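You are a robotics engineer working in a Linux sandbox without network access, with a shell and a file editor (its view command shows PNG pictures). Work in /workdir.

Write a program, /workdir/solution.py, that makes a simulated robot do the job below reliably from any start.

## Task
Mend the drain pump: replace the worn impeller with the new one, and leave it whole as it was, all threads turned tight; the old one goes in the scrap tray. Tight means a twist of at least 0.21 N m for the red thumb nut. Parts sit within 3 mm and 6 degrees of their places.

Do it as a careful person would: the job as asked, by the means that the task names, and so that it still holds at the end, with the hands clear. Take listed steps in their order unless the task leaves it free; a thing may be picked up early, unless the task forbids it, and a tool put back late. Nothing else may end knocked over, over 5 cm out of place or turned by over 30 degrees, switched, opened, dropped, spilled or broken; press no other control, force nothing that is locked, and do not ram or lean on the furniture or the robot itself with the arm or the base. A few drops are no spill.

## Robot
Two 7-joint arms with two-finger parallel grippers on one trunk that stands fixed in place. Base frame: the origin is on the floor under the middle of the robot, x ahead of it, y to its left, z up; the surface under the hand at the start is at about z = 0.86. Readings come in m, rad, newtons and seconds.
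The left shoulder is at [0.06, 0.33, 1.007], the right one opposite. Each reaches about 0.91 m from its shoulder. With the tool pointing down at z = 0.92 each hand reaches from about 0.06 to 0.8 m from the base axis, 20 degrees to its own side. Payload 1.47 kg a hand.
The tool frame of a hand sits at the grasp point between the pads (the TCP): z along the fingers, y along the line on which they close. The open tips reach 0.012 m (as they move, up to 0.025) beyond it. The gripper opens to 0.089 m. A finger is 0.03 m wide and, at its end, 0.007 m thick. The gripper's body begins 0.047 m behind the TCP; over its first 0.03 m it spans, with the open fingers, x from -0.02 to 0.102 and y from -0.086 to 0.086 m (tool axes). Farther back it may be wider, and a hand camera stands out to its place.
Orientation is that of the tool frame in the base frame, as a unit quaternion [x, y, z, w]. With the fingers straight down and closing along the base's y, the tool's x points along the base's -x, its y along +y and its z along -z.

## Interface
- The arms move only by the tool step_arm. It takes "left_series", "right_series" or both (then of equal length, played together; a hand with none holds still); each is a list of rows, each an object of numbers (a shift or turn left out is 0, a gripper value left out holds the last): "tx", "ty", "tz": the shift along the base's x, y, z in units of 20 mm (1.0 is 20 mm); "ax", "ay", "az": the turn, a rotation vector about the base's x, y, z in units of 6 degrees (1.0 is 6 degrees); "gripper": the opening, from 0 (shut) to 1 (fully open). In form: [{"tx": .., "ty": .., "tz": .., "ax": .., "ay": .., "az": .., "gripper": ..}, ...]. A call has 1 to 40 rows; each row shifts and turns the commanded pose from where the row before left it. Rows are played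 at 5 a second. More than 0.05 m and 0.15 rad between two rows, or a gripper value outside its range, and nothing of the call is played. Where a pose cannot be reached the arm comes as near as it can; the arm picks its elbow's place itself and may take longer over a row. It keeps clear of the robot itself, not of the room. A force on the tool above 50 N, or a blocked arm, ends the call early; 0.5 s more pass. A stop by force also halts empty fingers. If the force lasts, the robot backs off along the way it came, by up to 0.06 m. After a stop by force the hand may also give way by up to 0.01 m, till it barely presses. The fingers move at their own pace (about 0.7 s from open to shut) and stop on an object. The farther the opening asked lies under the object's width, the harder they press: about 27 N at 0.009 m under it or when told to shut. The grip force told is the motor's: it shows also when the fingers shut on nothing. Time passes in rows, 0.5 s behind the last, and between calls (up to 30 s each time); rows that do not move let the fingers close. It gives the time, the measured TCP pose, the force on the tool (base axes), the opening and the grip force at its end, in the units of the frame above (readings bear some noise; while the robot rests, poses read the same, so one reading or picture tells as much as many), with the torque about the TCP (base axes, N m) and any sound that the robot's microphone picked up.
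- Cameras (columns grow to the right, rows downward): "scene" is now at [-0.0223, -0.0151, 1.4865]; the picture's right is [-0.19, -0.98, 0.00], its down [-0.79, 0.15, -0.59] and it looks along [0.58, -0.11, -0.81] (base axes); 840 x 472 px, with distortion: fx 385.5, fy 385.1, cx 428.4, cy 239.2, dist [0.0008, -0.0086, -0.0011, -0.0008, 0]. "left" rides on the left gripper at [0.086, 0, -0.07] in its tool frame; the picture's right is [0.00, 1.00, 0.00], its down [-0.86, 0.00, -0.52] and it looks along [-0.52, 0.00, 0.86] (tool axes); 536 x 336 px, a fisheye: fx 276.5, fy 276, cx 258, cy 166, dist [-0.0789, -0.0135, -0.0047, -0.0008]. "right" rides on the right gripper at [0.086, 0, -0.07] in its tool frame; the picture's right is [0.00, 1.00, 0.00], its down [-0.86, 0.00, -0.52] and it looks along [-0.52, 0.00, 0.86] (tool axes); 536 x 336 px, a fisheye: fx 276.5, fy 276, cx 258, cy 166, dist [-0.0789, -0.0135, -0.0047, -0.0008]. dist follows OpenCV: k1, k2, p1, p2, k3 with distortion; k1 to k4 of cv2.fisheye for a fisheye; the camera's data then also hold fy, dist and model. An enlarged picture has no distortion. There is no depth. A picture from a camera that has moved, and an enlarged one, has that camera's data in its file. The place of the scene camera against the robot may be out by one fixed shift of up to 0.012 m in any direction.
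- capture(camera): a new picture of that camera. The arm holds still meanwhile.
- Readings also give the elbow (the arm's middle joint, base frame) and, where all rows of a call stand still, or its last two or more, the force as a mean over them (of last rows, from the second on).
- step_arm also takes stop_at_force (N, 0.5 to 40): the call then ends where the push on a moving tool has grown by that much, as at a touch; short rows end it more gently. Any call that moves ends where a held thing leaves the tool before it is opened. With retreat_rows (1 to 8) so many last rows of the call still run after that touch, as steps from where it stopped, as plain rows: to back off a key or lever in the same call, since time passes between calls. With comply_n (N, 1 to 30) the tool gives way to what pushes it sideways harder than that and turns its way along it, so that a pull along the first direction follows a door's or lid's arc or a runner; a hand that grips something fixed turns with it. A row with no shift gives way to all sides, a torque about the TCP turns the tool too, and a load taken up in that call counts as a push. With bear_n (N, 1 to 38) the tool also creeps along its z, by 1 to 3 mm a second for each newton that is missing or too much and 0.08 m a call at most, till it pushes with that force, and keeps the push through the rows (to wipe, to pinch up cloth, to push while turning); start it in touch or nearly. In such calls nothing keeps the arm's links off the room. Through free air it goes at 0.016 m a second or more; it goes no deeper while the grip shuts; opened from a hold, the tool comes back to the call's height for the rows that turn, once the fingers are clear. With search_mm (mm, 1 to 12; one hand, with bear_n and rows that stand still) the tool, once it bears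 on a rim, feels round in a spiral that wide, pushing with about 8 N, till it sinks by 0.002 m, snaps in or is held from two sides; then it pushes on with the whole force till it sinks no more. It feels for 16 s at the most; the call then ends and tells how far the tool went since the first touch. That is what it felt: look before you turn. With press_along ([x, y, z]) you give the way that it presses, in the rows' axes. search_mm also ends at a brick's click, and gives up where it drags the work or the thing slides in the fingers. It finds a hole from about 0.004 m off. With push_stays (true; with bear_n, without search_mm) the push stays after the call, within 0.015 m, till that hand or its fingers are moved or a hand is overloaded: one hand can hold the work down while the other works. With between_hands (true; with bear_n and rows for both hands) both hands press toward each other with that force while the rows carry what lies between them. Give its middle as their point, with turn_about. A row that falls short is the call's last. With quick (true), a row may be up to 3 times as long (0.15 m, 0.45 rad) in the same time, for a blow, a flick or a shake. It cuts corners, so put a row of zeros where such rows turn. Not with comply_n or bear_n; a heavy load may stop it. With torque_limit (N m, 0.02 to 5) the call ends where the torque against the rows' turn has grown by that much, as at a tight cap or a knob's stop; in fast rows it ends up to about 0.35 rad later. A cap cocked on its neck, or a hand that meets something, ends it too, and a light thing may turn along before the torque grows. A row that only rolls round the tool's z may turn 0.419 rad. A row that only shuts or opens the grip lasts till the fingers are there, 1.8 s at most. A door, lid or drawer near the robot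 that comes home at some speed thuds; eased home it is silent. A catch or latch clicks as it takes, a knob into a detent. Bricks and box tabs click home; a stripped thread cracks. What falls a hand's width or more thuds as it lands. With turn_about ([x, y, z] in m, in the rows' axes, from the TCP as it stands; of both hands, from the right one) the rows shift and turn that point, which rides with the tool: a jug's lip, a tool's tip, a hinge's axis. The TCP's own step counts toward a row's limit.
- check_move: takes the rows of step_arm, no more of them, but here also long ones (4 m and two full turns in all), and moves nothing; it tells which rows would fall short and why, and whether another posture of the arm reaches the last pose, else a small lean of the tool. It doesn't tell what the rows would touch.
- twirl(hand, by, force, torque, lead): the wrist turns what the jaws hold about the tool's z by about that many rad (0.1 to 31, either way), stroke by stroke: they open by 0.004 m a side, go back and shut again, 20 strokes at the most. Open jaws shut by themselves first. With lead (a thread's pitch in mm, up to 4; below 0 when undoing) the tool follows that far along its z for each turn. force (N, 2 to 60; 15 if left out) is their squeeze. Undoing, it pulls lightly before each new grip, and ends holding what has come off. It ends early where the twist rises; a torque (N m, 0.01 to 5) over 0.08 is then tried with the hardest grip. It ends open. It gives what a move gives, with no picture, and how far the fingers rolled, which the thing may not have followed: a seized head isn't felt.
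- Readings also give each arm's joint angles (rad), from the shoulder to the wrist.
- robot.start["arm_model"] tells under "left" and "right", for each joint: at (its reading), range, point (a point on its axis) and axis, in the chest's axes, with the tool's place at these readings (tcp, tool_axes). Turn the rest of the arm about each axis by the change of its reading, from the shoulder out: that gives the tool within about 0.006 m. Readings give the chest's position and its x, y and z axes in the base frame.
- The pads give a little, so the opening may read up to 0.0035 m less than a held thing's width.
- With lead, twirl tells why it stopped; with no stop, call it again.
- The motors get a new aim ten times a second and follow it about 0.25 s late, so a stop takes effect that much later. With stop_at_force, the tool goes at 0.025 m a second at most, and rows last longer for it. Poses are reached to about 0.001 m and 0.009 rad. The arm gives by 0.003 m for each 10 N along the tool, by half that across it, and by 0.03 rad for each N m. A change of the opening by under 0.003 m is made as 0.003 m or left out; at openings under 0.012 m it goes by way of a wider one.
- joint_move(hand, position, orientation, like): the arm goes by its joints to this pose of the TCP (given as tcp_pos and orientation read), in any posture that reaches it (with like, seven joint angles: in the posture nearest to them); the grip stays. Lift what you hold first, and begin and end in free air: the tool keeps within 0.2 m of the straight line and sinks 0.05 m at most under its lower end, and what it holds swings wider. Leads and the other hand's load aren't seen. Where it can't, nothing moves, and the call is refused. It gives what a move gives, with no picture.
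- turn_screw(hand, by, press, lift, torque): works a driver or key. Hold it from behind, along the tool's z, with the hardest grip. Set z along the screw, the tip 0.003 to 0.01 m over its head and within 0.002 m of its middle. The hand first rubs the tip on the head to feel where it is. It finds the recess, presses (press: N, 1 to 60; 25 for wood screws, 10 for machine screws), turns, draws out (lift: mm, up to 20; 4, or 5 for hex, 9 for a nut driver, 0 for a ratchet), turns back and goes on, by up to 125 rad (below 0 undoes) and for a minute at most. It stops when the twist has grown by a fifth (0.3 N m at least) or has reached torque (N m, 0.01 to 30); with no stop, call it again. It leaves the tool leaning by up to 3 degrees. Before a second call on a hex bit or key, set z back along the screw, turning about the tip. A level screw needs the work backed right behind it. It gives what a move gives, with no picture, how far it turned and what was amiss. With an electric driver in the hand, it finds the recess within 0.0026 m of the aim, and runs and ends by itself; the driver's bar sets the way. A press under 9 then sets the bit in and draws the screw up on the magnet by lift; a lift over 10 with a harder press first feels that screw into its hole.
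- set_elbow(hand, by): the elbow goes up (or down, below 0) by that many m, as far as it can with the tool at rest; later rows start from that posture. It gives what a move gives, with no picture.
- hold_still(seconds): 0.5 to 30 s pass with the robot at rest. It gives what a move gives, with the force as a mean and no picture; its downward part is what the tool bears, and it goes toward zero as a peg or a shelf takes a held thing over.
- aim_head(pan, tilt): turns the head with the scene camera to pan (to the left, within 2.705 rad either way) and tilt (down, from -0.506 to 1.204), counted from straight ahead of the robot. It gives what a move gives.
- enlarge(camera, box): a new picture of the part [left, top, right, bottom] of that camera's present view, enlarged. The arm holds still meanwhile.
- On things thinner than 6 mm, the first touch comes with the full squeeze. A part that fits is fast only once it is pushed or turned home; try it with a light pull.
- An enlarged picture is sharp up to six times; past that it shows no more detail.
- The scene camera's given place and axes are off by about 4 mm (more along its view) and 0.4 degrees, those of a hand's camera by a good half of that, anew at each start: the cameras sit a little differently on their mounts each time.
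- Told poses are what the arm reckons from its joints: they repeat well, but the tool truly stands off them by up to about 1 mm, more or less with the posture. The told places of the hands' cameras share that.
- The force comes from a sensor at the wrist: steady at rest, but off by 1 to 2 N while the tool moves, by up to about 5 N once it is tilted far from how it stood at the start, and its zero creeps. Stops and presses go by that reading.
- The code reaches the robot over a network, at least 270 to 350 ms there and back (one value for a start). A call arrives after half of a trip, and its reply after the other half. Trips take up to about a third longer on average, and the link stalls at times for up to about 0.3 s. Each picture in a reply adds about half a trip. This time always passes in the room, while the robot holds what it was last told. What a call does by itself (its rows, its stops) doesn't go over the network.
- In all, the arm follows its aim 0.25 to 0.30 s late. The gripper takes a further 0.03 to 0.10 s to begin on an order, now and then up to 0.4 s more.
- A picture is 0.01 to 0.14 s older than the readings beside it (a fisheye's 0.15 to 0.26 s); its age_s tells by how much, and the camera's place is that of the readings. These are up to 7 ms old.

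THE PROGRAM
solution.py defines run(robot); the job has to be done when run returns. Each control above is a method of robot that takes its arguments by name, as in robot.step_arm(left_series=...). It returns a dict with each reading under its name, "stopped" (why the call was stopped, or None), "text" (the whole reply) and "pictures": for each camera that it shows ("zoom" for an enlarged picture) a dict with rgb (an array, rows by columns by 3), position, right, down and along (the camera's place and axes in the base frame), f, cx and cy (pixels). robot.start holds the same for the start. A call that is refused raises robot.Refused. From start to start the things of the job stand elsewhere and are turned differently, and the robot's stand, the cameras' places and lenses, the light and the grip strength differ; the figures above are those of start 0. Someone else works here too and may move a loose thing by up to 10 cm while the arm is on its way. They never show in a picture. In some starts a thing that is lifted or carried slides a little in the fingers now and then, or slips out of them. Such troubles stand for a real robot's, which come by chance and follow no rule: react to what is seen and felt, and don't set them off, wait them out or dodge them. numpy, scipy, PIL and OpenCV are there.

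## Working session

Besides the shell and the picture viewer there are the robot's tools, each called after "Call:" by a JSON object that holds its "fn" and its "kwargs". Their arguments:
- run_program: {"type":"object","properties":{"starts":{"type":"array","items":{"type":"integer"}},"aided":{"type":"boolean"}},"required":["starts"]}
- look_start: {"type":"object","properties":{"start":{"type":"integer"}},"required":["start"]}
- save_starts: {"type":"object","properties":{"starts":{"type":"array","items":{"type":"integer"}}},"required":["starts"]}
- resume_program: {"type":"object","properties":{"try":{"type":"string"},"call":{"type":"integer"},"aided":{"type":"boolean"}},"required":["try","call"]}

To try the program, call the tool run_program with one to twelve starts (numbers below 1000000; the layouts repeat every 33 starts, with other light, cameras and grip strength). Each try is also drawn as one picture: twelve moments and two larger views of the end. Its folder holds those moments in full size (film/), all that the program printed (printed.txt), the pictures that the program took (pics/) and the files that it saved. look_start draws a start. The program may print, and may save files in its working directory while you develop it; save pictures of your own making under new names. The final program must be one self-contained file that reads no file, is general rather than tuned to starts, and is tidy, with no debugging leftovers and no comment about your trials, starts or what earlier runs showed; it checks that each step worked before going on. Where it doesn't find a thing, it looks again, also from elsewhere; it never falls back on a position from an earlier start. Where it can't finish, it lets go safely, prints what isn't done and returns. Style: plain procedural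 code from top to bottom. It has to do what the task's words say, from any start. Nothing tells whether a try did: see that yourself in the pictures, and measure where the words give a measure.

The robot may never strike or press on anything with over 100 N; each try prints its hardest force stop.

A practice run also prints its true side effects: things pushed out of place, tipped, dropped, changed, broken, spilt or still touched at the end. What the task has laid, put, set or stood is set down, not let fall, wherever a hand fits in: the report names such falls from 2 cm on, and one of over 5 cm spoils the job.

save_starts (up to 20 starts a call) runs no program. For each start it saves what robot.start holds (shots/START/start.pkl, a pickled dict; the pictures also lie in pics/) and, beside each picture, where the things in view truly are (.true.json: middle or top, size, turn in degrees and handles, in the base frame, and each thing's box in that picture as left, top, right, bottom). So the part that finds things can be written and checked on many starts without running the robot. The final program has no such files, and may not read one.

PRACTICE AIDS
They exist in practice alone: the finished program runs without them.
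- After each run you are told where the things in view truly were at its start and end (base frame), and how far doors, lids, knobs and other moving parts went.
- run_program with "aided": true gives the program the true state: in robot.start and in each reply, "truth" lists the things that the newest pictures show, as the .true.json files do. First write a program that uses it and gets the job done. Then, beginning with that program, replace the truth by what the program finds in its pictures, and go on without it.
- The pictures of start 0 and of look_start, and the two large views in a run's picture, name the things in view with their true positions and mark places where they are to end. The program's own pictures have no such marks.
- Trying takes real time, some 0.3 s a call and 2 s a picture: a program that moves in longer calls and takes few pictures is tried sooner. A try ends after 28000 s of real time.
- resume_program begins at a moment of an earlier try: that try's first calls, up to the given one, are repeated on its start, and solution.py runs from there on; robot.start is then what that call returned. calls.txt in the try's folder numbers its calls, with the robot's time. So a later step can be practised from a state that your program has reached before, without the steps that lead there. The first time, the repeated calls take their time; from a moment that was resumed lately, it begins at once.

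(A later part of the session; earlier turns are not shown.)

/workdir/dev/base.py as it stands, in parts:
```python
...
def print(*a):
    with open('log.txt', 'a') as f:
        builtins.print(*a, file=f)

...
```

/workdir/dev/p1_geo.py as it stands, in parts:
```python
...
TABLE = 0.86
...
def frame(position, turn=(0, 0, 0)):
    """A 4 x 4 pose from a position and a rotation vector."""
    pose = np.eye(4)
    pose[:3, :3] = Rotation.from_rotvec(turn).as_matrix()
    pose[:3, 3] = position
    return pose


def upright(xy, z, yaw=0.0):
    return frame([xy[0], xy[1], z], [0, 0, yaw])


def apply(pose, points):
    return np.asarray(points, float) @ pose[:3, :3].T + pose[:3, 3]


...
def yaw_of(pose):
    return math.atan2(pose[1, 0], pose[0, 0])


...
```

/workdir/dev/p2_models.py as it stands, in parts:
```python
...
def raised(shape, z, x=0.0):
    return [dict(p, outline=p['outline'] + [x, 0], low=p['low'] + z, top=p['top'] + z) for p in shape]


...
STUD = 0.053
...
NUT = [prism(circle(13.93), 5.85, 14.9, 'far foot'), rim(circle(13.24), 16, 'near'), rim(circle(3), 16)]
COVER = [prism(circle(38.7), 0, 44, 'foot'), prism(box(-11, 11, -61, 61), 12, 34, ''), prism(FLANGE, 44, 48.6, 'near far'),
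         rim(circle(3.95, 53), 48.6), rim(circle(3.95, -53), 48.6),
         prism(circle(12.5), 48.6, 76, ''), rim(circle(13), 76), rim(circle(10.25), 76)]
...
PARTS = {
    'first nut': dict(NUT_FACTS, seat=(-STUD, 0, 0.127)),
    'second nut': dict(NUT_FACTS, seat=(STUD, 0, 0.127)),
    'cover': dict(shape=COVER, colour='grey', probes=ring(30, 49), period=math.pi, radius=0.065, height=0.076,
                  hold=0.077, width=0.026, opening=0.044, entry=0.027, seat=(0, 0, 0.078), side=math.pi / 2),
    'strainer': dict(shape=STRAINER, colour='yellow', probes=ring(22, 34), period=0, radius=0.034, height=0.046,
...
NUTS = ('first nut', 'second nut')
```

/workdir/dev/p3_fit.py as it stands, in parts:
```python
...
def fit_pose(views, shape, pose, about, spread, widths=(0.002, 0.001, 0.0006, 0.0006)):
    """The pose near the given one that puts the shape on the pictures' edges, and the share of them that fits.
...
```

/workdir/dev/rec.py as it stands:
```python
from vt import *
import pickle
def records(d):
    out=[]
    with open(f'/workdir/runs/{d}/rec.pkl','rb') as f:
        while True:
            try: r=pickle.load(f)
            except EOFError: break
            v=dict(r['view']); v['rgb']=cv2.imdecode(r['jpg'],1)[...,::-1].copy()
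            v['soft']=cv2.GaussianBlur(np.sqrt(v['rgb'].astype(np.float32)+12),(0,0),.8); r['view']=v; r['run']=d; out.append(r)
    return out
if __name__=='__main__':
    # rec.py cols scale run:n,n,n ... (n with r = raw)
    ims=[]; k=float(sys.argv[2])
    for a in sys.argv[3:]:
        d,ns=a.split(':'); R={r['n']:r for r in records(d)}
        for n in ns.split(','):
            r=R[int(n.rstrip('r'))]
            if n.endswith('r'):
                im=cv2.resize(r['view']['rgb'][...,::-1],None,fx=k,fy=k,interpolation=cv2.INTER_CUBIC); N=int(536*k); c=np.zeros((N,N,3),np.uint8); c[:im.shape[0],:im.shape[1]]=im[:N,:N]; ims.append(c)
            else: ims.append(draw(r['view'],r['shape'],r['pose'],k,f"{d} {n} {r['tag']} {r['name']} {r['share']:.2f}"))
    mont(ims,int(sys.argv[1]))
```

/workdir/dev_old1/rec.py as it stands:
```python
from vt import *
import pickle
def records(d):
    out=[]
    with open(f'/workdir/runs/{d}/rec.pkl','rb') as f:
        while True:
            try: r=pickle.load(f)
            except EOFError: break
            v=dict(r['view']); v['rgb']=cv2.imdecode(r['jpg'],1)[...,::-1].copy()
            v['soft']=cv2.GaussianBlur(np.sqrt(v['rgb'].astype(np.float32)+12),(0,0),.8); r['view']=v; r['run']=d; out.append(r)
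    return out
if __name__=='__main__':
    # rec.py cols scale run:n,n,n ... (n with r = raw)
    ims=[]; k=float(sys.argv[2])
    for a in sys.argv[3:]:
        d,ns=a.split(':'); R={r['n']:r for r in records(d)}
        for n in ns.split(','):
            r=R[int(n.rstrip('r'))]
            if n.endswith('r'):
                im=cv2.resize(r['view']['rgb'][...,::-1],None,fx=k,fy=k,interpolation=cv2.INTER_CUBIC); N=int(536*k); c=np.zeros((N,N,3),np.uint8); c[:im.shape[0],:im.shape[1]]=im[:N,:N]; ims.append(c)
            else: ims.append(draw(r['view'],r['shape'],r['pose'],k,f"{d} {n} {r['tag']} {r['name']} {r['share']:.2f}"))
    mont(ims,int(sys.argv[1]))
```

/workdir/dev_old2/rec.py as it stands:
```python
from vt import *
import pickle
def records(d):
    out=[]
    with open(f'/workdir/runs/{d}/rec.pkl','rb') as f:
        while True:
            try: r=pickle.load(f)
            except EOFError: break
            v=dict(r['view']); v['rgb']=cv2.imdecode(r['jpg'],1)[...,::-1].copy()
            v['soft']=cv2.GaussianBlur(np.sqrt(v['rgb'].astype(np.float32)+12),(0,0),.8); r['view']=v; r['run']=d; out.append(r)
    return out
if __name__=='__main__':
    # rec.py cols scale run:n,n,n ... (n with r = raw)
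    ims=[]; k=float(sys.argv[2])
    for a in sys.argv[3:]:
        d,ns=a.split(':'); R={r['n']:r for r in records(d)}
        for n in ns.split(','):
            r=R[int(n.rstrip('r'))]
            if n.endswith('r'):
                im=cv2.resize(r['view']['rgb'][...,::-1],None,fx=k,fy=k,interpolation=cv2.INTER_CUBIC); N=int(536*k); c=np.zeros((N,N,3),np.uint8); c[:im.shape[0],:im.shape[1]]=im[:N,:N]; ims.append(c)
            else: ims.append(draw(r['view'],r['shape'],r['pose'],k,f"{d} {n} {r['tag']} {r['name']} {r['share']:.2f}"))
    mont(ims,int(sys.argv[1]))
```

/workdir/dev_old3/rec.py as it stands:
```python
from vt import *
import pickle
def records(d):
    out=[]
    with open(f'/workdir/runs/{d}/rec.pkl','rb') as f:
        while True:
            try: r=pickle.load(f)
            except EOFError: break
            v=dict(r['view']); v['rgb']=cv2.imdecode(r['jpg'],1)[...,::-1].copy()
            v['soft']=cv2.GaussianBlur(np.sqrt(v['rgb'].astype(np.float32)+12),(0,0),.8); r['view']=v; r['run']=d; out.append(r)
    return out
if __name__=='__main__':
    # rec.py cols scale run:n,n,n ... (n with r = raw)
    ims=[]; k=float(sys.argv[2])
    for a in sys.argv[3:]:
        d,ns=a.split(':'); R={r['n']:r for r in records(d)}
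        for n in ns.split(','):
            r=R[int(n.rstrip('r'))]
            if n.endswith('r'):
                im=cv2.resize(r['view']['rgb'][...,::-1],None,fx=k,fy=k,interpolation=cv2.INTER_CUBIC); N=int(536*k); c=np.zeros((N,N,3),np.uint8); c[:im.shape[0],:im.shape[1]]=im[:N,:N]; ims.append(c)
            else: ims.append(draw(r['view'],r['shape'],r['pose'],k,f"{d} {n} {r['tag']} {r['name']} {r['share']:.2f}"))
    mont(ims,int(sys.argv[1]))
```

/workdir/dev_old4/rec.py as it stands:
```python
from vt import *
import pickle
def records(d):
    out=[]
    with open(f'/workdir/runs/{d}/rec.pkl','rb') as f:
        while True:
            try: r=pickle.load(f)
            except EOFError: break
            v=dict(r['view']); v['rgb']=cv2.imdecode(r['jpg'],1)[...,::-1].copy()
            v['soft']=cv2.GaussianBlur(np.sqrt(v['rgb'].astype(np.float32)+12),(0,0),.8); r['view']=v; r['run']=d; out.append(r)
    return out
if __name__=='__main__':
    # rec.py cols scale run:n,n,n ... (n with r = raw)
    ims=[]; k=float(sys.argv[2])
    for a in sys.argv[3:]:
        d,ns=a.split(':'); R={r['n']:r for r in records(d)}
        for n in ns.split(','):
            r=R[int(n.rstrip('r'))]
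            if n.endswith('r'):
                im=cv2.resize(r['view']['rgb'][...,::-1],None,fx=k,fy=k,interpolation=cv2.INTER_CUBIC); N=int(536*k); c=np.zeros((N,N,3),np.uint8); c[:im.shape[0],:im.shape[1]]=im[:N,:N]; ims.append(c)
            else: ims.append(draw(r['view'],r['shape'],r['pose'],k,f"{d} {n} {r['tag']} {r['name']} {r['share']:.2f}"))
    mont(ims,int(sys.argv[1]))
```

```bash
cd /workdir; cat > tmp/t7.py <<'EOF'
import sys; sys.path.insert(0,'/workdir/dev')
from rec import *
for d in sys.argv[1:]:
    R=records(d); out=[]; last=None
    for r in R:
        if r['tag']=='glance' and r['name']=='pump': last=r
        if r['tag']=='inspect' and 'new impeller' in r['fitted'] and 'cover' in r['fitted']:
            v=dict(last['view']); p=last['pose']; p=upright(p[:2,3],TABLE,yaw_of(p))
            bl=[(raised(NUT,0.127+h,PARTS[n]['seat'][0]),p) for n,h in r['fitted'].items() if n in NUTS]
            v['blockers']=v['blockers']+bl
            c=p@frame([0,0,.078]); q,s=fit_pose([v],COVER,c,c@frame([0,0,.048]),[.001,.001,.002,.005,.03,.01])
            e=apply(np.linalg.inv(c)@q,[[-STUD,0,0.0486],[STUD,0,0.0486]])[:,2]*1000-48.6
            t=[t for t in r['truth'] if t['name']=='pump cover']
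            out.append(f"{r['name'][:1]}:{e[0]:.1f},{e[1]:.1f}" + (f"({t[0]['centre'][2]*1000-976:.0f}/{t[0].get('tilt')})" if t else ''))
    print(d,' '.join(out))
EOF
python tmp/t7.py 031_start216 031_start221 030_start187 031_start198 031_start200 031_start202 031_start206 031_start210 031_start212 031_start218 031_start223 031_start225; awk '/step 10/,/step 11/' runs/031_start221/log.txt | grep -v "n=[0-9] p.*g=3[78]" | cut -c1-170 | tail -32 | head -26
```

```text
031_start216 c:-0.5,2.2(1/1) f:-0.9,3.9(1/2) s:-1.1,1.8(1/1) s:-0.9,1.9(1/1) f:-0.5,2.3(1/1) s:-1.1,1.6(1/1) f:-0.6,1.9(1/1) f:0.2,2.9(1/1) s:-1.0,1.8(1/1)
031_start221 c:0.1,0.4(0/0) f:-0.0,3.2(1/2) s:-0.1,2.1(1/1) s:-0.1,2.2(1/1) f:0.3,2.8(1/1) s:0.1,2.2(1/1) f:-0.0,2.4(1/1) f:0.0,2.6(1/1) s:-0.3,2.0(1/1)
030_start187 c:0.3,0.1(0/0) f:-0.5,2.2(1/1) s:1.7,-0.1(1/1) s:1.5,1.0(1/1) f:-0.2,2.0(1/1) s:1.7,-0.2(1/1) f:-0.5,1.7(1/1) f:-0.4,1.9(1/1) s:1.9,0.0(1/1)
031_start198 c:1.9,-0.9(1/1) f:-0.7,0.6(1/1) s:-0.7,-0.2(0/0) s:-0.9,-0.4(0/0) f:-0.7,-1.0(0/0) s:-0.3,-0.0(0/0) f:-0.5,-0.9(0/0) f:-0.4,-0.7(0/0) s:-0.7,-0.5(0/0)
031_start200 c:-0.0,0.0(0/0) f:-0.1,-0.1(0/0) f:-0.1,1.0(0/1) s:-0.3,-0.2(0/0) s:-0.1,0.1(0/0) f:-0.0,-0.2(0/0) s:-0.1,-0.0(0/0) f:-0.0,-0.3(0/0) f:-0.1,-0.3(0/0) s:0.0,0.1(0/0)
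031_start202 c:-0.1,0.4(0/0) f:0.1,0.6(0/0) f:0.0,0.5(0/0) f:-0.0,0.4(0/0) f:0.3,1.9(0/1) s:-0.3,0.3(0/0) s:-0.2,0.3(0/0) f:0.3,0.5(0/0) s:-0.3,0.1(0/0) f:0.3,0.6(0/0) f:0.2,0.7(0/0) s:-0.1,0.3(0/0)
031_start206 c:-0.0,0.2(0/0) f:-0.4,-0.1(0/0) s:-0.5,-0.3(0/0) s:-0.2,-0.0(0/0) f:-0.2,-0.1(0/0) s:-0.5,-0.2(0/0) f:-0.3,-0.2(0/0) f:-0.3,-0.1(0/0) s:-0.7,-0.4(0/0)
031_start210 c:-0.7,-0.5(0/0) f:-0.3,1.5(0/1) s:-0.6,-0.1(0/0) s:-0.6,-0.1(0/0) f:-0.5,-0.4(0/0) s:-0.8,-0.4(0/0) f:-0.3,-0.2(0/0) f:-0.2,-0.0(0/0) s:-0.6,-0.1(0/0)
031_start212 c:1.8,-0.3(1/1) f:1.8,-0.6(1/1) f:-0.3,1.3(0/1) s:-0.7,0.1(0/0) s:-0.7,0.2(0/0) f:-0.1,-0.1(0/0) s:-0.8,-0.1(0/0) f:-0.4,-0.5(0/0) f:-0.1,-0.1(0/0) s:-0.8,-0.2(0/0)
031_start218 c:-0.2,0.0(0/0) f:-0.1,0.2(0/0) f:-0.3,0.2(0/0) s:0.2,0.0(0/0) s:0.2,-0.0(0/0) f:-0.4,-0.1(0/0) s:-0.2,-0.3(0/0) f:-0.5,-0.2(0/0) f:-0.3,0.0(0/0) s:-0.0,-0.1(0/0)
031_start223 c:-0.1,0.1(0/0) f:-0.4,-0.3(0/0) f:0.2,0.3(0/0) f:-0.5,1.2(1/1) s:-0.0,0.2(0/0) s:-0.0,0.2(0/0) f:-0.0,-0.3(0/0) s:0.1,0.1(0/0) f:0.1,-0.3(0/0) f:-0.1,-0.4(0/0) s:0.1,0.0(0/0)
031_start225 c:-0.1,0.3(0/0) f:0.1,0.7(0/0) s:-0.3,0.4(0/0) s:-0.2,0.1(0/0) s:-0.2,0.1(0/0) f:0.1,0.3(0/0) s:-0.1,0.1(0/0) f:0.0,0.4(0/0) f:0.1,0.5(0/0) s:0.1,0.4(0/0)
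  [403] t=908 r n=13 p=[348.7, -219.7, 1020.0] yaw=92.6 e=[0.0, 0.0, 0.0] F=[-0.1, -0.1, 0.2] T=[-0.01, 0.04, 0.0] g=27.6 {'stop_at_force': 4} stopped in row 11 (right ha
lowered second nut 0 6.4
  [405] t=912 r n=6 p=[348.5, -219.2, 1020.0] yaw=55.7 e=[-0.1, -0.2, 0.1] F=[0.0, -0.3, 0.1] T=[0.01, 0.0, 0.01] g=27.2  
  [407] t=916 r n=6 p=[348.9, -219.0, 1019.0] yaw=55.1 e=[0.5, -0.1, -0.1] F=[0.2, -0.6, 0.0] T=[0.0, -0.03, 0.02] g=28.0  
  [409] t=921 r n=6 p=[348.8, -219.5, 1019.5] yaw=55.3 e=[0.4, -0.3, 0.3] F=[0.1, 0.1, 0.2] T=[-0.03, 0.01, 0.03] g=27.2  
  [411] t=926 r n=6 p=[348.7, -219.5, 1019.6] yaw=55.2 e=[0.1, -0.2, 0.2] F=[-0.4, -0.6, 2.6] T=[-0.04, 0.06, 0.01] g=28.0  
  [413] t=931 r n=6 p=[348.7, -219.2, 1018.5] yaw=55.1 e=[0.2, 0.0, -0.2] F=[3.5, 0.0, -0.3] T=[-0.11, 0.07, 0.03] g=27.2  
  [415] t=936 r n=6 p=[348.7, -219.2, 1018.4] yaw=55.0 e=[0.5, -0.0, -0.1] F=[3.6, -0.6, -0.1] T=[-0.03, 0.01, 0.04] g=28.0  
  [417] t=940 r n=6 p=[348.8, -219.2, 1018.6] yaw=55.2 e=[0.3, -0.0, 0.1] F=[-0.1, -0.5, 2.4] T=[-0.07, -0.01, -0.01] g=27.2  
  [419] t=945 r n=6 p=[348.8, -219.1, 1018.1] yaw=55.3 e=[0.6, 0.0, -0.0] F=[0.0, -0.3, -0.2] T=[-0.02, -0.07, 0.02] g=28.0  
  [421] t=950 r n=6 p=[348.8, -219.2, 1017.7] yaw=54.9 e=[0.0, -0.1, -0.2] F=[-1.0, -3.0, 0.5] T=[-0.02, -0.04, 0.03] g=27.2  
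  [423] t=954 r n=6 p=[348.9, -219.1, 1017.6] yaw=55.1 e=[0.5, 0.0, -0.1] F=[0.3, -0.4, 0.1] T=[-0.02, -0.02, 0.01] g=27.6  
  [425] t=959 r n=6 p=[348.6, -219.3, 1017.5] yaw=55.0 e=[0.1, -0.1, -0.1] F=[-0.4, -0.1, 0.0] T=[-0.03, -0.04, 0.03] g=27.6  
  [427] t=963 r n=6 p=[349.1, -218.7, 1017.5] yaw=55.0 e=[0.5, -0.0, 0.2] F=[3.3, -1.2, 0.1] T=[0.04, 0.0, 0.04] g=27.6  
  [429] t=968 r n=6 p=[349.0, -219.0, 1017.1] yaw=54.6 e=[0.7, 0.2, -0.0] F=[3.3, -0.4, 0.3] T=[-0.02, -0.02, 0.03] g=27.6  
  [431] t=973 r n=6 p=[348.8, -219.1, 1016.9] yaw=54.9 e=[0.5, 0.0, 0.1] F=[3.7, -0.3, -0.2] T=[-0.06, 0.08, 0.04] g=27.6  
  [433] t=978 r n=6 p=[348.8, -219.1, 1016.8] yaw=55.0 e=[0.3, 0.0, 0.1] F=[0.3, -0.2, -0.2] T=[-0.02, 0.01, 0.02] g=27.6  
  [435] t=982 r n=6 p=[348.9, -219.0, 1016.9] yaw=55.2 e=[0.6, 0.1, 0.3] F=[2.6, -1.2, 2.0] T=[-0.02, 0.0, 0.04] g=27.6  
  [437] t=987 r n=6 p=[348.9, -219.0, 1016.5] yaw=55.1 e=[0.4, 0.1, 0.1] F=[0.3, 0.3, 0.9] T=[-0.02, 0.0, 0.04] g=27.6  
  [440] t=993 r n=6 p=[348.9, -219.3, 1016.8] yaw=55.0 e=[0.4, -0.3, 0.2] F=[0.0, -0.7, 3.1] T=[-0.05, 0.0, 0.05] g=27.6  
  [442] t=998 r n=6 p=[348.7, -219.1, 1015.7] yaw=55.7 e=[0.3, 0.1, -0.1] F=[3.5, -0.4, 0.0] T=[-0.1, -0.03, 0.23] g=27.6  
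  [444] t=1002 r n=6 p=[349.2, -218.3, 1015.0] yaw=55.9 e=[1.0, 1.1, -0.9] F=[4.6, 1.9, 0.2] T=[-0.04, 0.05, 0.4] g=27.2  
  [446] t=1008 r n=6 p=[349.2, -218.5, 1014.8] yaw=55.9 e=[0.7, 0.5, -0.2] F=[1.0, 1.1, -0.1] T=[0.07, -0.02, 0.25] g=27.2  
  [448] t=1012 r n=6 p=[348.6, -219.0, 1015.0] yaw=55.9 e=[0.3, 0.1, -0.2] F=[0.0, 0.1, 0.6] T=[-0.06, -0.1, 0.3] g=26.7  
  [450] t=1016 r n=6 p=[348.7, -219.0, 1014.8] yaw=55.5 e=[0.4, -0.1, -0.1] F=[0.5, 0.1, 0.6] T=[-0.07, 0.03, 0.33] g=26.7  
  [452] t=1021 r n=6 p=[348.8, -219.2, 1015.1] yaw=55.5 e=[0.3, -0.3, -0.4] F=[0.0, -0.6, -0.2] T=[-0.04, 0.0, 0.31] g=26.7  
```

```bash
cd /workdir; ls; ls dev; wc -l dev/p*.py; cat dev/p8_job.py
```

```text
dev
dev_old1
dev_old2
dev_old3
dev_old4
pics
runs
shots
solution.py
start0
tmp
base.py
build.py
cal0.py
debug.py
dims.py
e1.py
e2.py
h1.py
m2.py
m3.py
m4.py
m5.py
m6.py
maps.py
meas.py
p1_geo.py
p2_models.py
p3_fit.py
p4_search.py
p5_motion.py
p6_space.py
p7_look.py
p8_job.py
plan.py
rec.py
sm.py
vt.py
  105 dev/p1_geo.py
   99 dev/p2_models.py
  147 dev/p3_fit.py
  107 dev/p4_search.py
  196 dev/p5_motion.py
  175 dev/p6_space.py
  288 dev/p7_look.py
  474 dev/p8_job.py
   16 dev/plan.py
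 1607 total


# ---------------------------------------------------------------- taking and placing

def grasp_pose(job, hand, name):
    """Where the tool takes hold of a part, in the pump or outside it."""
    part = PARTS[name]
    at = seat_of(job, name, job['fitted'][name]) if name in job['fitted'] else job['at'][name]
    pads = apply(at, [0, 0, part['hold'] - 0.018])
    xy, z = pads[:2], pads[2] + 0.018 + 0.02 * max(0.0, tilt_of(at) - 0.03)
    if not reaches(hand, xy, z + 0.03):
        raise RuntimeError(f'the {name} is out of reach')
    if tilt_of(at) > 0.1:
        prefer = bearing(hand, xy) + wrap(math.atan2(at[1, 2], at[0, 2]) - bearing(hand, xy), math.pi)
    elif name in job['fitted'] or name == 'cover':
        prefer = yaw_of(at) + part['side']
    else:
        prefer = yaw_of(at) + job['sides'].get(name, bearing(hand, xy) - yaw_of(at))
    return pointing_down(xy, z, choose_yaw(job, hand, xy, z, part['opening'], prefer))


def reach_down(job, hand, pose, opening):
    """Lowers open fingers round a part, feeling the last of the way."""
    travel(job, hand, lifted(pose, 0.024), opening=opening)
    if move(job, hand, pose, stride=0.005, stop_at_force=6):
        if tool_pose(job, hand)[2, 3] > pose[2, 3] + 0.0025:
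            raise RuntimeError('the fingers met something on their way down')
        pose = lifted(pose, 0.002)
    settle(job, hand, pose)


def close_on(job, hand, name, at):
    play(job, hand, [fingers_to(PARTS[name]['width'] - 0.011), row()])
    if not holds(job, hand, name):
        raise RuntimeError(f'the fingers missed the {name}')
    job['held'] = dict(hand=hand, name=name, grip=np.linalg.inv(tool_pose(job, hand)) @ at)
    job['at'][name] = at
    job['sides'][name] = yaw_of(tool_pose(job, hand)) - yaw_of(at)


def release(job, hand, name):
    play(job, hand, [fingers_to(PARTS[name]['opening']), row()])
    job['held'] = None
    go(job, hand, lifted(job['aim'][hand], 0.03), stride=0.015)


def pick_up(job, hand, name):
    """Takes a part from the worktop, the dish or the tray."""
    opening = PARTS[name]['opening']
    find(job, hand, name, lambda: over(grasp_pose(job, hand, name), TRAVEL), opening)
    find(job, hand, name, lambda: lifted(grasp_pose(job, hand, name), 0.045), opening)
    reach_down(job, hand, grasp_pose(job, hand, name), opening)
    close_on(job, hand, name, job['at'][name])
    go(job, hand, lifted(job['aim'][hand], 0.02), stride=0.01)


def placing_pose(job, foot, yaw):
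    """The tool's pose, at about this yaw, that stands the held part on the frame foot as upright as it can."""
    grip = job['held']['grip']
    pose = turned_to(foot, yaw_of(pointing_down([0, 0], 0, yaw) @ grip)) @ np.linalg.inv(grip)
    excess = np.cross(pose[:3, 2], [0, 0, -1]) * (1 - LEAN / max(tilt_of(pose), LEAN))
    return frame(foot[:3, 3], excess) @ frame(-foot[:3, 3]) @ pose


def setting_pose(job, xy, floor):
    """A pose of the tool with room for standing the held part at xy."""
    hand, part = job['held']['hand'], PARTS[job['held']['name']]
    return pointing_down(xy, floor + part['hold'], choose_yaw(job, hand, xy, floor + part['hold'], part['opening'], bearing(hand, xy)))


def set_down(job, xy, floor):
    """Stands the held part on the worktop or in the tray."""
    hand, name = job['held']['hand'], job['held']['name']
    pose = setting_pose(job, xy, floor)
    travel(job, hand, lifted(pose, 0.04))
    measure_hold(job)
    pose = placing_pose(job, upright(xy, floor), yaw_of(pose))
    touched = (move(job, hand, lifted(pose, 0.006), stride=0.005, stop_at_force=4)
               or move(job, hand, lifted(pose, -0.008), stride=0.001, stop_at_force=3))
    check_hold(job)
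    at = held_at(job)
    log('set down', name, np.round(at[:3, 3], 4))  #D
    if not touched or at[2, 3] > floor + 0.008 + PARTS[name]['radius'] * tilt_of(at):
        job['bare'] = np.minimum(job['bare'], distances_from(cells_within(xy, 0.01)))
        raise RuntimeError(f'the {name} does not come to stand there')
    job['at'][name] = upright(at[:2, 3], floor, yaw_of(at))
    release(job, hand, name)


def put_aside(job):
    """Stands the held part on a bare spot of the worktop."""
    hand, name = job['held']['hand'], job['held']['name']
    for _ in range(3):
        xy = choose_spot(job, name)
        travel(job, hand, over(setting_pose(job, xy, TABLE), carry_height(name)))
        if is_bare(job, hand, xy, footprint(name)):
            return set_down(job, xy, TABLE)
    raise RuntimeError(f'there is no bare place for the {name}')


def fetch(job, hand, name):
    """Gets a part into this hand: by way of the worktop, if only the other one has it or reaches it."""
    if not job['held']:
        pick_up(job, hand_for(job, name, hand), name)
    if job['held']['hand'] != hand:
        put_aside(job)
        pick_up(job, hand, name)


def take_out(job, name):
    """Lifts the cover, the strainer or an impeller out of the pump."""
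    if inspect(job, name) is None:
        lose(job, name, seat_of(job, name))
        return recover(job, name)
    pose = grasp_pose(job, 'right', name)
    go(job, 'right', over(pose, TRAVEL - 0.015))
    reach_down(job, 'right', pose, PARTS[name]['opening'])
    close_on(job, 'right', name, seat_of(job, name, job['fitted'][name]))
    draw_out(job, 'right', name)


def draw_out(job, hand, name):
    """Lifts the held part clear of the pump, unless the pump comes along with it."""
    pose = job['aim'][hand]
    stopped = move(job, hand, lifted(pose, PARTS[name]['entry'] + 0.004), stride=0.003, stop_at_force=7)
    check_hold(job)
    if stopped:
        move(job, hand, pose, stride=0.002, stop_at_force=5)
        release(job, hand, name)
        if name not in job['fitted']:
            lose(job, name, job['at'][name])
        raise RuntimeError(f'the {name} does not come out')
    job['fitted'].pop(name, None)
    go(job, hand, over(pose, max(carry_height(name), job['aim'][hand][2, 3])), stride=0.015)


def seating_pose(job, name):
    """The tool's pose that puts the held part on its seat."""
    part, seat = PARTS[name], seat_of(job, name)
    xy, z = seat[:2, 3], seat[2, 3] + part['hold']
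    side = yaw_of(pointing_down(xy, z, 0) @ job['held']['grip'])
    if name in NUTS:
        yaw = np.mean(free_arc(job, name))
    elif name == 'cover':
        yaw = yaw_of(seat) - side
    else:
        yaws = yaw_of(seat) - side + np.arange(0, 2 * math.pi, part['period'] or 2 * math.pi)
        prefer = min(yaws, key=lambda option: abs(wrap(option - yaw_of(seat) - part['side'])))
        yaw = choose_yaw(job, 'right', xy, z, part['opening'], prefer, part['period'])
    return placing_pose(job, seat, yaw)


def rub_in(job, push):
    """Circles the held part under a push, so that a lip that has caught drops in."""
    path = [min(0.0016, 0.0003 * k) * heading(k * math.pi / 4) for k in range(19)] + [np.zeros(2)]
    play(job, 'right', [row([*(b - a), 0]) for a, b in zip(path, path[1:])], bear_n=push)


def lower_into_pump(job, name, rest):
    """Lowers the held part until it rests at that height over its seat; if it catches, it feels its way or is aimed anew."""
    hand, part = 'right', PARTS[name]
    for attempt in range(5):
        find(job, hand, 'pump', lambda: over(seating_pose(job, name), carry_height(name), back=0.03))
        measure_hold(job)
        if tilt_of(job['held']['grip']) > LEAN:
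            put_aside(job)
            raise RuntimeError(f'the {name} has turned in the fingers')
        pose = seating_pose(job, name)
        above, goal = lifted(pose, part['entry'] + 0.003), pose[2, 3] + rest + SEATED + 0.0004 * attempt
        touched = move(job, hand, lifted(pose, carry_height(name) - pose[2, 3]), above, stride=0.005, stop_at_force=5)
        check_hold(job)
        if not touched:
            settle(job, hand, above, 0.0004)
            touched = move(job, hand, lifted(job['aim'][hand], rest - part['entry'] - 0.009), stride=0.002, stop_at_force=4)
            check_hold(job)
        log('lowered', name, attempt, round((tool_pose(job, hand)[2, 3] - pose[2, 3]) * 1000, 1))  #D
        if touched and goal < tool_pose(job, hand)[2, 3] < above[2, 3]:
            play(job, hand, [row()] * 3, bear_n=8 if name in NUTS else 11, search_mm=4)
            check_hold(job)
            log('searched', name, attempt, round((tool_pose(job, hand)[2, 3] - pose[2, 3]) * 1000, 1))  #D
        if touched and name not in NUTS and tool_pose(job, hand)[2, 3] < pose[2, 3] + 0.012:
            rub_in(job, 8 + 2 * attempt)
            check_hold(job)
            log('rubbed', name, attempt, round((tool_pose(job, hand)[2, 3] - pose[2, 3]) * 1000, 1))  #D
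        if touched and tool_pose(job, hand)[2, 3] < goal:
            return
        go(job, hand, lifted(job['aim'][hand], max(0.005, above[2, 3] - job['aim'][hand][2, 3])), stride=0.005)
    raise RuntimeError(f'the {name} does not go into its place')


def put_in(job, name):
    """Seats the new impeller, the strainer or the cover in the pump."""
    if job['fitted'].get(name, 0) > SEATED:
        take_out(job, name)
    if name not in job['fitted']:
        fetch(job, 'right', name)
        lower_into_pump(job, name, 0.0)
        job['fitted'][name] = 0.0
        release(job, 'right', name)
    height = inspect(job, name)
    if height is None or height > SEATED:
        job['fitted'][name] = height or 2 * SEATED
        raise RuntimeError(f'the {name} does not sit in its place')


# ---------------------------------------------------------------- the thumb nuts

def roll_rows(angle, pace, lead=0.0):
    """Rows that roll a hand about the vertical and rise by a lead for each turn."""
    count = max(1, math.ceil(abs(angle) / pace))
    return [row([0, 0, lead * angle / count / (2 * math.pi)], [0, 0, angle / count])] * count


def nut_pose(job, name, yaw):
    """The tool round a nut on its stud, with the fingertips clear of the cover."""
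    seat = seat_of(job, name, max(job['fitted'][name], 0.0015))
    return pointing_down(seat[:2, 3], seat[2, 3] + PARTS[name]['hold'], yaw)


def reach_nut(job, name, end):
    """Brings the open fingers round a nut at one end of their free arc, and returns that arc."""
    inspect(job, name)
    arc = free_arc(job, name)
    go(job, 'right', over(nut_pose(job, name, arc[end]), TRAVEL - 0.015))
    reach_down(job, 'right', nut_pose(job, name, arc[end]), PARTS[name]['opening'])
    return arc


def take_new_hold(job, name, arc, end):
    """Opens the fingers round a nut and rolls them to one end of the arc; if they were off its axis, after a new look."""
    if np.linalg.norm(force(job, 'right')[:2]) > 5.5:
        release(job, 'right', name)
        return reach_nut(job, name, end)
    aim, pose = job['aim']['right'], nut_pose(job, name, arc[end])
    straight = nut_pose(job, name, yaw_of(aim))
    play(job, 'right', [fingers_to(PARTS[name]['opening'])] + rows_between('right', aim, straight, 0.01)
         + roll_rows(twist('right', pose) - twist('right', straight), 0.41))
    allow_for_sag(job, 'right')
    settle(job, 'right', pose, 0.0008)
    return arc


def stroke(job, name, rows, **options):
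    """Grips a nut as hard as the fingers can, plays the rows and counts the turn. Returns whether they were stopped."""
    start = twist('right', tool_pose(job, 'right'))
    stopped = play(job, 'right', [fingers_to(PARTS[name]['width'] - 0.016), row()] + rows, **options)
    if not holds(job, 'right', name):
        raise RuntimeError(f'the fingers missed the {name}')
    turns = (twist('right', tool_pose(job, 'right')) - start) / (2 * math.pi)
    job['fitted'][name] = min(max(job['fitted'][name] + PITCH * turns, 0.0), THREAD)
    return stopped


def comes_free(job):
    """Whether the gripped nut follows two light pulls."""
    start = tool_pose(job, 'right')[2, 3]
    for _ in range(2):
        if force(job, 'right')[2] < -2.2:
            return False
        play(job, 'right', [row([0, 0, 0.0012]), row()])
    return force(job, 'right')[2] > -2.2 and tool_pose(job, 'right')[2, 3] > start + 0.001


def unscrew(job, name):
    """Turns a nut off its stud and lifts it away."""
    arc = reach_nut(job, name, 0)
    for _ in range(math.ceil(11 * 2 * math.pi / (arc[1] - arc[0]))):
        stroke(job, name, roll_rows(arc[1] - arc[0], 0.41, PITCH))
        if job['fitted'][name] > THREAD - 0.1 * PITCH and comes_free(job):
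            pose = tool_pose(job, 'right')
            close_on(job, 'right', name, upright(pose[:2, 3], pose[2, 3] - PARTS[name]['hold']))
            return draw_out(job, 'right', name)
        arc = take_new_hold(job, name, arc, 0)
    raise RuntimeError(f'the {name} does not come off')


def screw_on(job, name):
    """Puts a nut on its stud and turns it down till it touches the cover."""
    if name in job['fitted']:
        arc = reach_nut(job, name, 1)
    else:
        fetch(job, 'right', name)
        lower_into_pump(job, name, THREAD)
        job['fitted'][name], job['held'] = THREAD, None
        arc = take_new_hold(job, name, free_arc(job, name), 1)
    for _ in range(math.ceil(9 * 2 * math.pi / (arc[1] - arc[0]))):
        if job['fitted'][name] > 1.1 * PITCH:
            stroke(job, name, roll_rows(arc[0] - arc[1], 0.41, PITCH))
        elif stroke(job, name, roll_rows(arc[0] - arc[1], 0.1), torque_limit=0.08):
            break
        arc = take_new_hold(job, name, arc, 1)
    release(job, 'right', name)
    height = inspect(job, name)
    if height is None or height > SEATED:
        raise RuntimeError(f'the {name} has not gone down its stud')


def wring(job, name):
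    """Turns a nut in short steps till it bears well over the twist asked. Returns the most that it bore."""
    arc, borne = reach_nut(job, name, 1), 0.0
    for _ in range(8):
        zero = job['now']['right_ft_torque'][2]
        stroke(job, name, [])
        for _ in range(round(min(1.6, arc[1] - arc[0]) / 0.11)):
            play(job, 'right', roll_rows(-0.11, 0.04))
            borne = max(borne, job['now']['right_ft_torque'][2] - zero)
            if borne > 1.6 * TIGHT:
                break
        log('wring', name, round(borne, 2))  #D
        if borne > 1.25 * TIGHT:
            break
        arc = take_new_hold(job, name, arc, 1)
    release(job, 'right', name)
    return borne


def tighten(job):
    """Tightens the nuts in turn, twice over, as each changes the load on the other."""
    for _ in range(2):
        twists = {name: wring(job, name) for name in reversed(NUTS)}
    for name in NUTS:
        height = inspect(job, name)
        if twists[name] < TIGHT or height is None or height > SEATED:
            raise RuntimeError(f'the {name} is not tight on the cover')
        if height < -SEATED:
            print(f'Not done: the {name} is tight, but upside down.')
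    print('The nuts bear', ' and '.join(f'{twists[name]:.2f}' for name in NUTS), 'N m.')


# ---------------------------------------------------------------- the job

def prepare(job):
    """Clears the head's view, finds the things and measures the right hand's camera."""
    for hand, sense in (('left', -1), ('right', 1)):
        rise = max(0.0, HIGH + 0.02 - job['aim'][hand][2, 3])
        inward = sense * math.copysign(0.14, job['now'][hand + '_joint angles'][6])
        play(job, hand, [row([0, 0, rise / 3], [0, 0, inward])] * 3)
        stand_aside(job, hand)
    view = survey(job)
    seen_at = job['at']['pump']
    calibrate(job)
    shift = (job['at']['pump'] - seen_at)[:3, 3] * [1, 1, 0]
    if np.linalg.norm(shift) > 0.04:
        raise RuntimeError('the pump has been moved')
    job['scene shift'] = job['scene shift'] + shift
    for name in ('tray', 'new impeller'):
        job['at'][name] = frame(shift) @ job['at'][name]
    map_worktop(job, dict(view, pose=frame(shift) @ view['pose']))
    look_behind_pump(job)


def remove(job, name):
    """Takes a part out of the pump and stands it on the worktop."""
    if name not in job['fitted']:
        fetch(job, 'right', name)
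    elif name in NUTS:
        unscrew(job, name)
    else:
        take_out(job, name)
    put_aside(job)


def scrap_worn(job):
    """Takes the worn impeller out and stands it in the tray."""
    name, hand = 'worn impeller', hand_for(job, 'tray')

    def viewpoint():
        return over(job['at']['tray'], TRAVEL, bearing(hand, job['at']['tray'][:2, 3]), 0.03)

    if name in job['fitted']:
        take_out(job, name)
    fetch(job, hand, name)
    find(job, hand, 'tray', viewpoint)
    set_down(job, job['at']['tray'][:2, 3], TABLE + 0.004)
    find(job, hand, 'tray', viewpoint)
    find(job, hand, name, viewpoint)
    if np.linalg.norm((job['at'][name] - job['at']['tray'])[:2, 3]) > 0.02:
        raise RuntimeError(f'the {name} is not in the tray')


def recover(job, name):
    """Finds a part that slipped out of the fingers, on the pump or beside it, and takes it again."""
    part, middle, pump = PARTS[name], job['at'][name][:2, 3], job['at']['pump'][:2, 3]
    heights = seat_of(job, name)[2, 3] + np.arange(0.003, part['entry'] + 0.012, 0.008)
    hand = 'right'
    if np.linalg.norm(middle - pump) > 0.13 or not find_fallen(job, hand, name, pump, 0.07 if name in NUTS else 0.03, heights):
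        hand = hand_for(job, name)
        if not find_fallen(job, hand, name, middle, 0.1, [TABLE + 0.004]):
            hunt(job, hand, name)
            return job['lost'].discard(name)
    offset = (np.linalg.inv(seat_of(job, name)) @ job['at'][name])[:3, 3]
    if name in NUTS and np.linalg.norm(offset[:2]) < 0.004 and offset[2] < THREAD + 0.004:  # it has dropped onto its thread
        job['fitted'][name] = THREAD
        return job['lost'].discard(name)
    pose = grasp_pose(job, hand, name)
    go(job, hand, over(pose, max(TRAVEL, pose[2, 3] + 0.04)))
    reach_down(job, hand, pose, part['opening'])
    close_on(job, hand, name, job['at'][name])
    job['lost'].discard(name)
    draw_out(job, hand, name)


def back_off(job):
    """After a hitch: lifts the working hand straight up, opened unless it carries a part."""
    hand = job['working']
    if hand:
        job['aim'][hand] = tool_pose(job, hand)
        if not job['held']:
            play(job, hand, [fingers_to(0.04), row()])
        move(job, hand, lifted(job['aim'][hand], max(0.0, TRAVEL - job['aim'][hand][2, 3])), stride=0.015, stop_at_force=12)


def attempt(job, title, step, *arguments):
    """Runs a step, and after a hitch runs it again from the state that it left. Returns whether it got done."""
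    for _ in range(8):
        try:
            for name in list(job['lost']):
                recover(job, name)
            step(job, *arguments)
            return True
        except (RuntimeError, job['robot'].Refused) as trouble:
            print(f'{title}: {trouble}')
            debug_trouble(job, title, trouble)  #D
            back_off(job)
    return False


def withdraw(job):
    """Leaves the hands empty and clear of the work."""
    if job['held']:
        put_aside(job)
    if job['working']:
        stand_aside(job, job['working'])


def let_go(job):
    """Lowers what a hand still holds till it touches, and withdraws."""
    if job['held']:
        hand, name = job['held']['hand'], job['held']['name']
        move(job, hand, over(job['aim'][hand], TABLE + PARTS[name]['hold'] - 0.005), stride=0.005, stop_at_force=3)
        release(job, hand, name)
    withdraw(job)


def new_job(robot):
    job = dict(robot=robot, now=robot.start, head=robot.start['head pan, tilt'], aim={}, camera={}, at={}, sides={}, lost=set(),
               held=None, working=None, fitted=dict.fromkeys(('worn impeller', 'strainer', 'cover') + NUTS, 0.0))
    job['scene shift'] = np.zeros(3)
    for hand in SHOULDER:
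        job['aim'][hand] = tool_pose(job, hand)
        lens = make_view(robot.start['pictures'][hand])
        job['camera'][hand] = dict(lens=lens, mount=np.linalg.inv(job['aim'][hand]) @ lens['told'], error=np.zeros(6))
    return job


def run(robot):
    steps = [('find the things', prepare)]
    steps += [(f'take off the {name}', remove, name) for name in NUTS + ('cover', 'strainer')]
    steps += [('put the worn impeller in the tray', scrap_worn), ('fit the new impeller', put_in, 'new impeller')]
    steps += [(f'put back the {name}', put_in, name) for name in ('strainer', 'cover')]
    steps += [(f'screw on the {name}', screw_on, name) for name in NUTS] + [('tighten the nuts', tighten)]
    robot, job = debug_begin(robot)  #D
    if job is None:  #D
        job = new_job(robot)  #D
    #F job = new_job(robot)
    for number, step in enumerate(steps):
        if debug_step(job, number, step[0]): continue  #D
        if not attempt(job, *step):
            print('Not done:', '; '.join(title for title, *_ in steps[number:]))
            break
    job['lost'].clear()
    if not attempt(job, 'clear the hands', withdraw):
        attempt(job, 'let go', let_go)
    debug_end(job)  #D
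```

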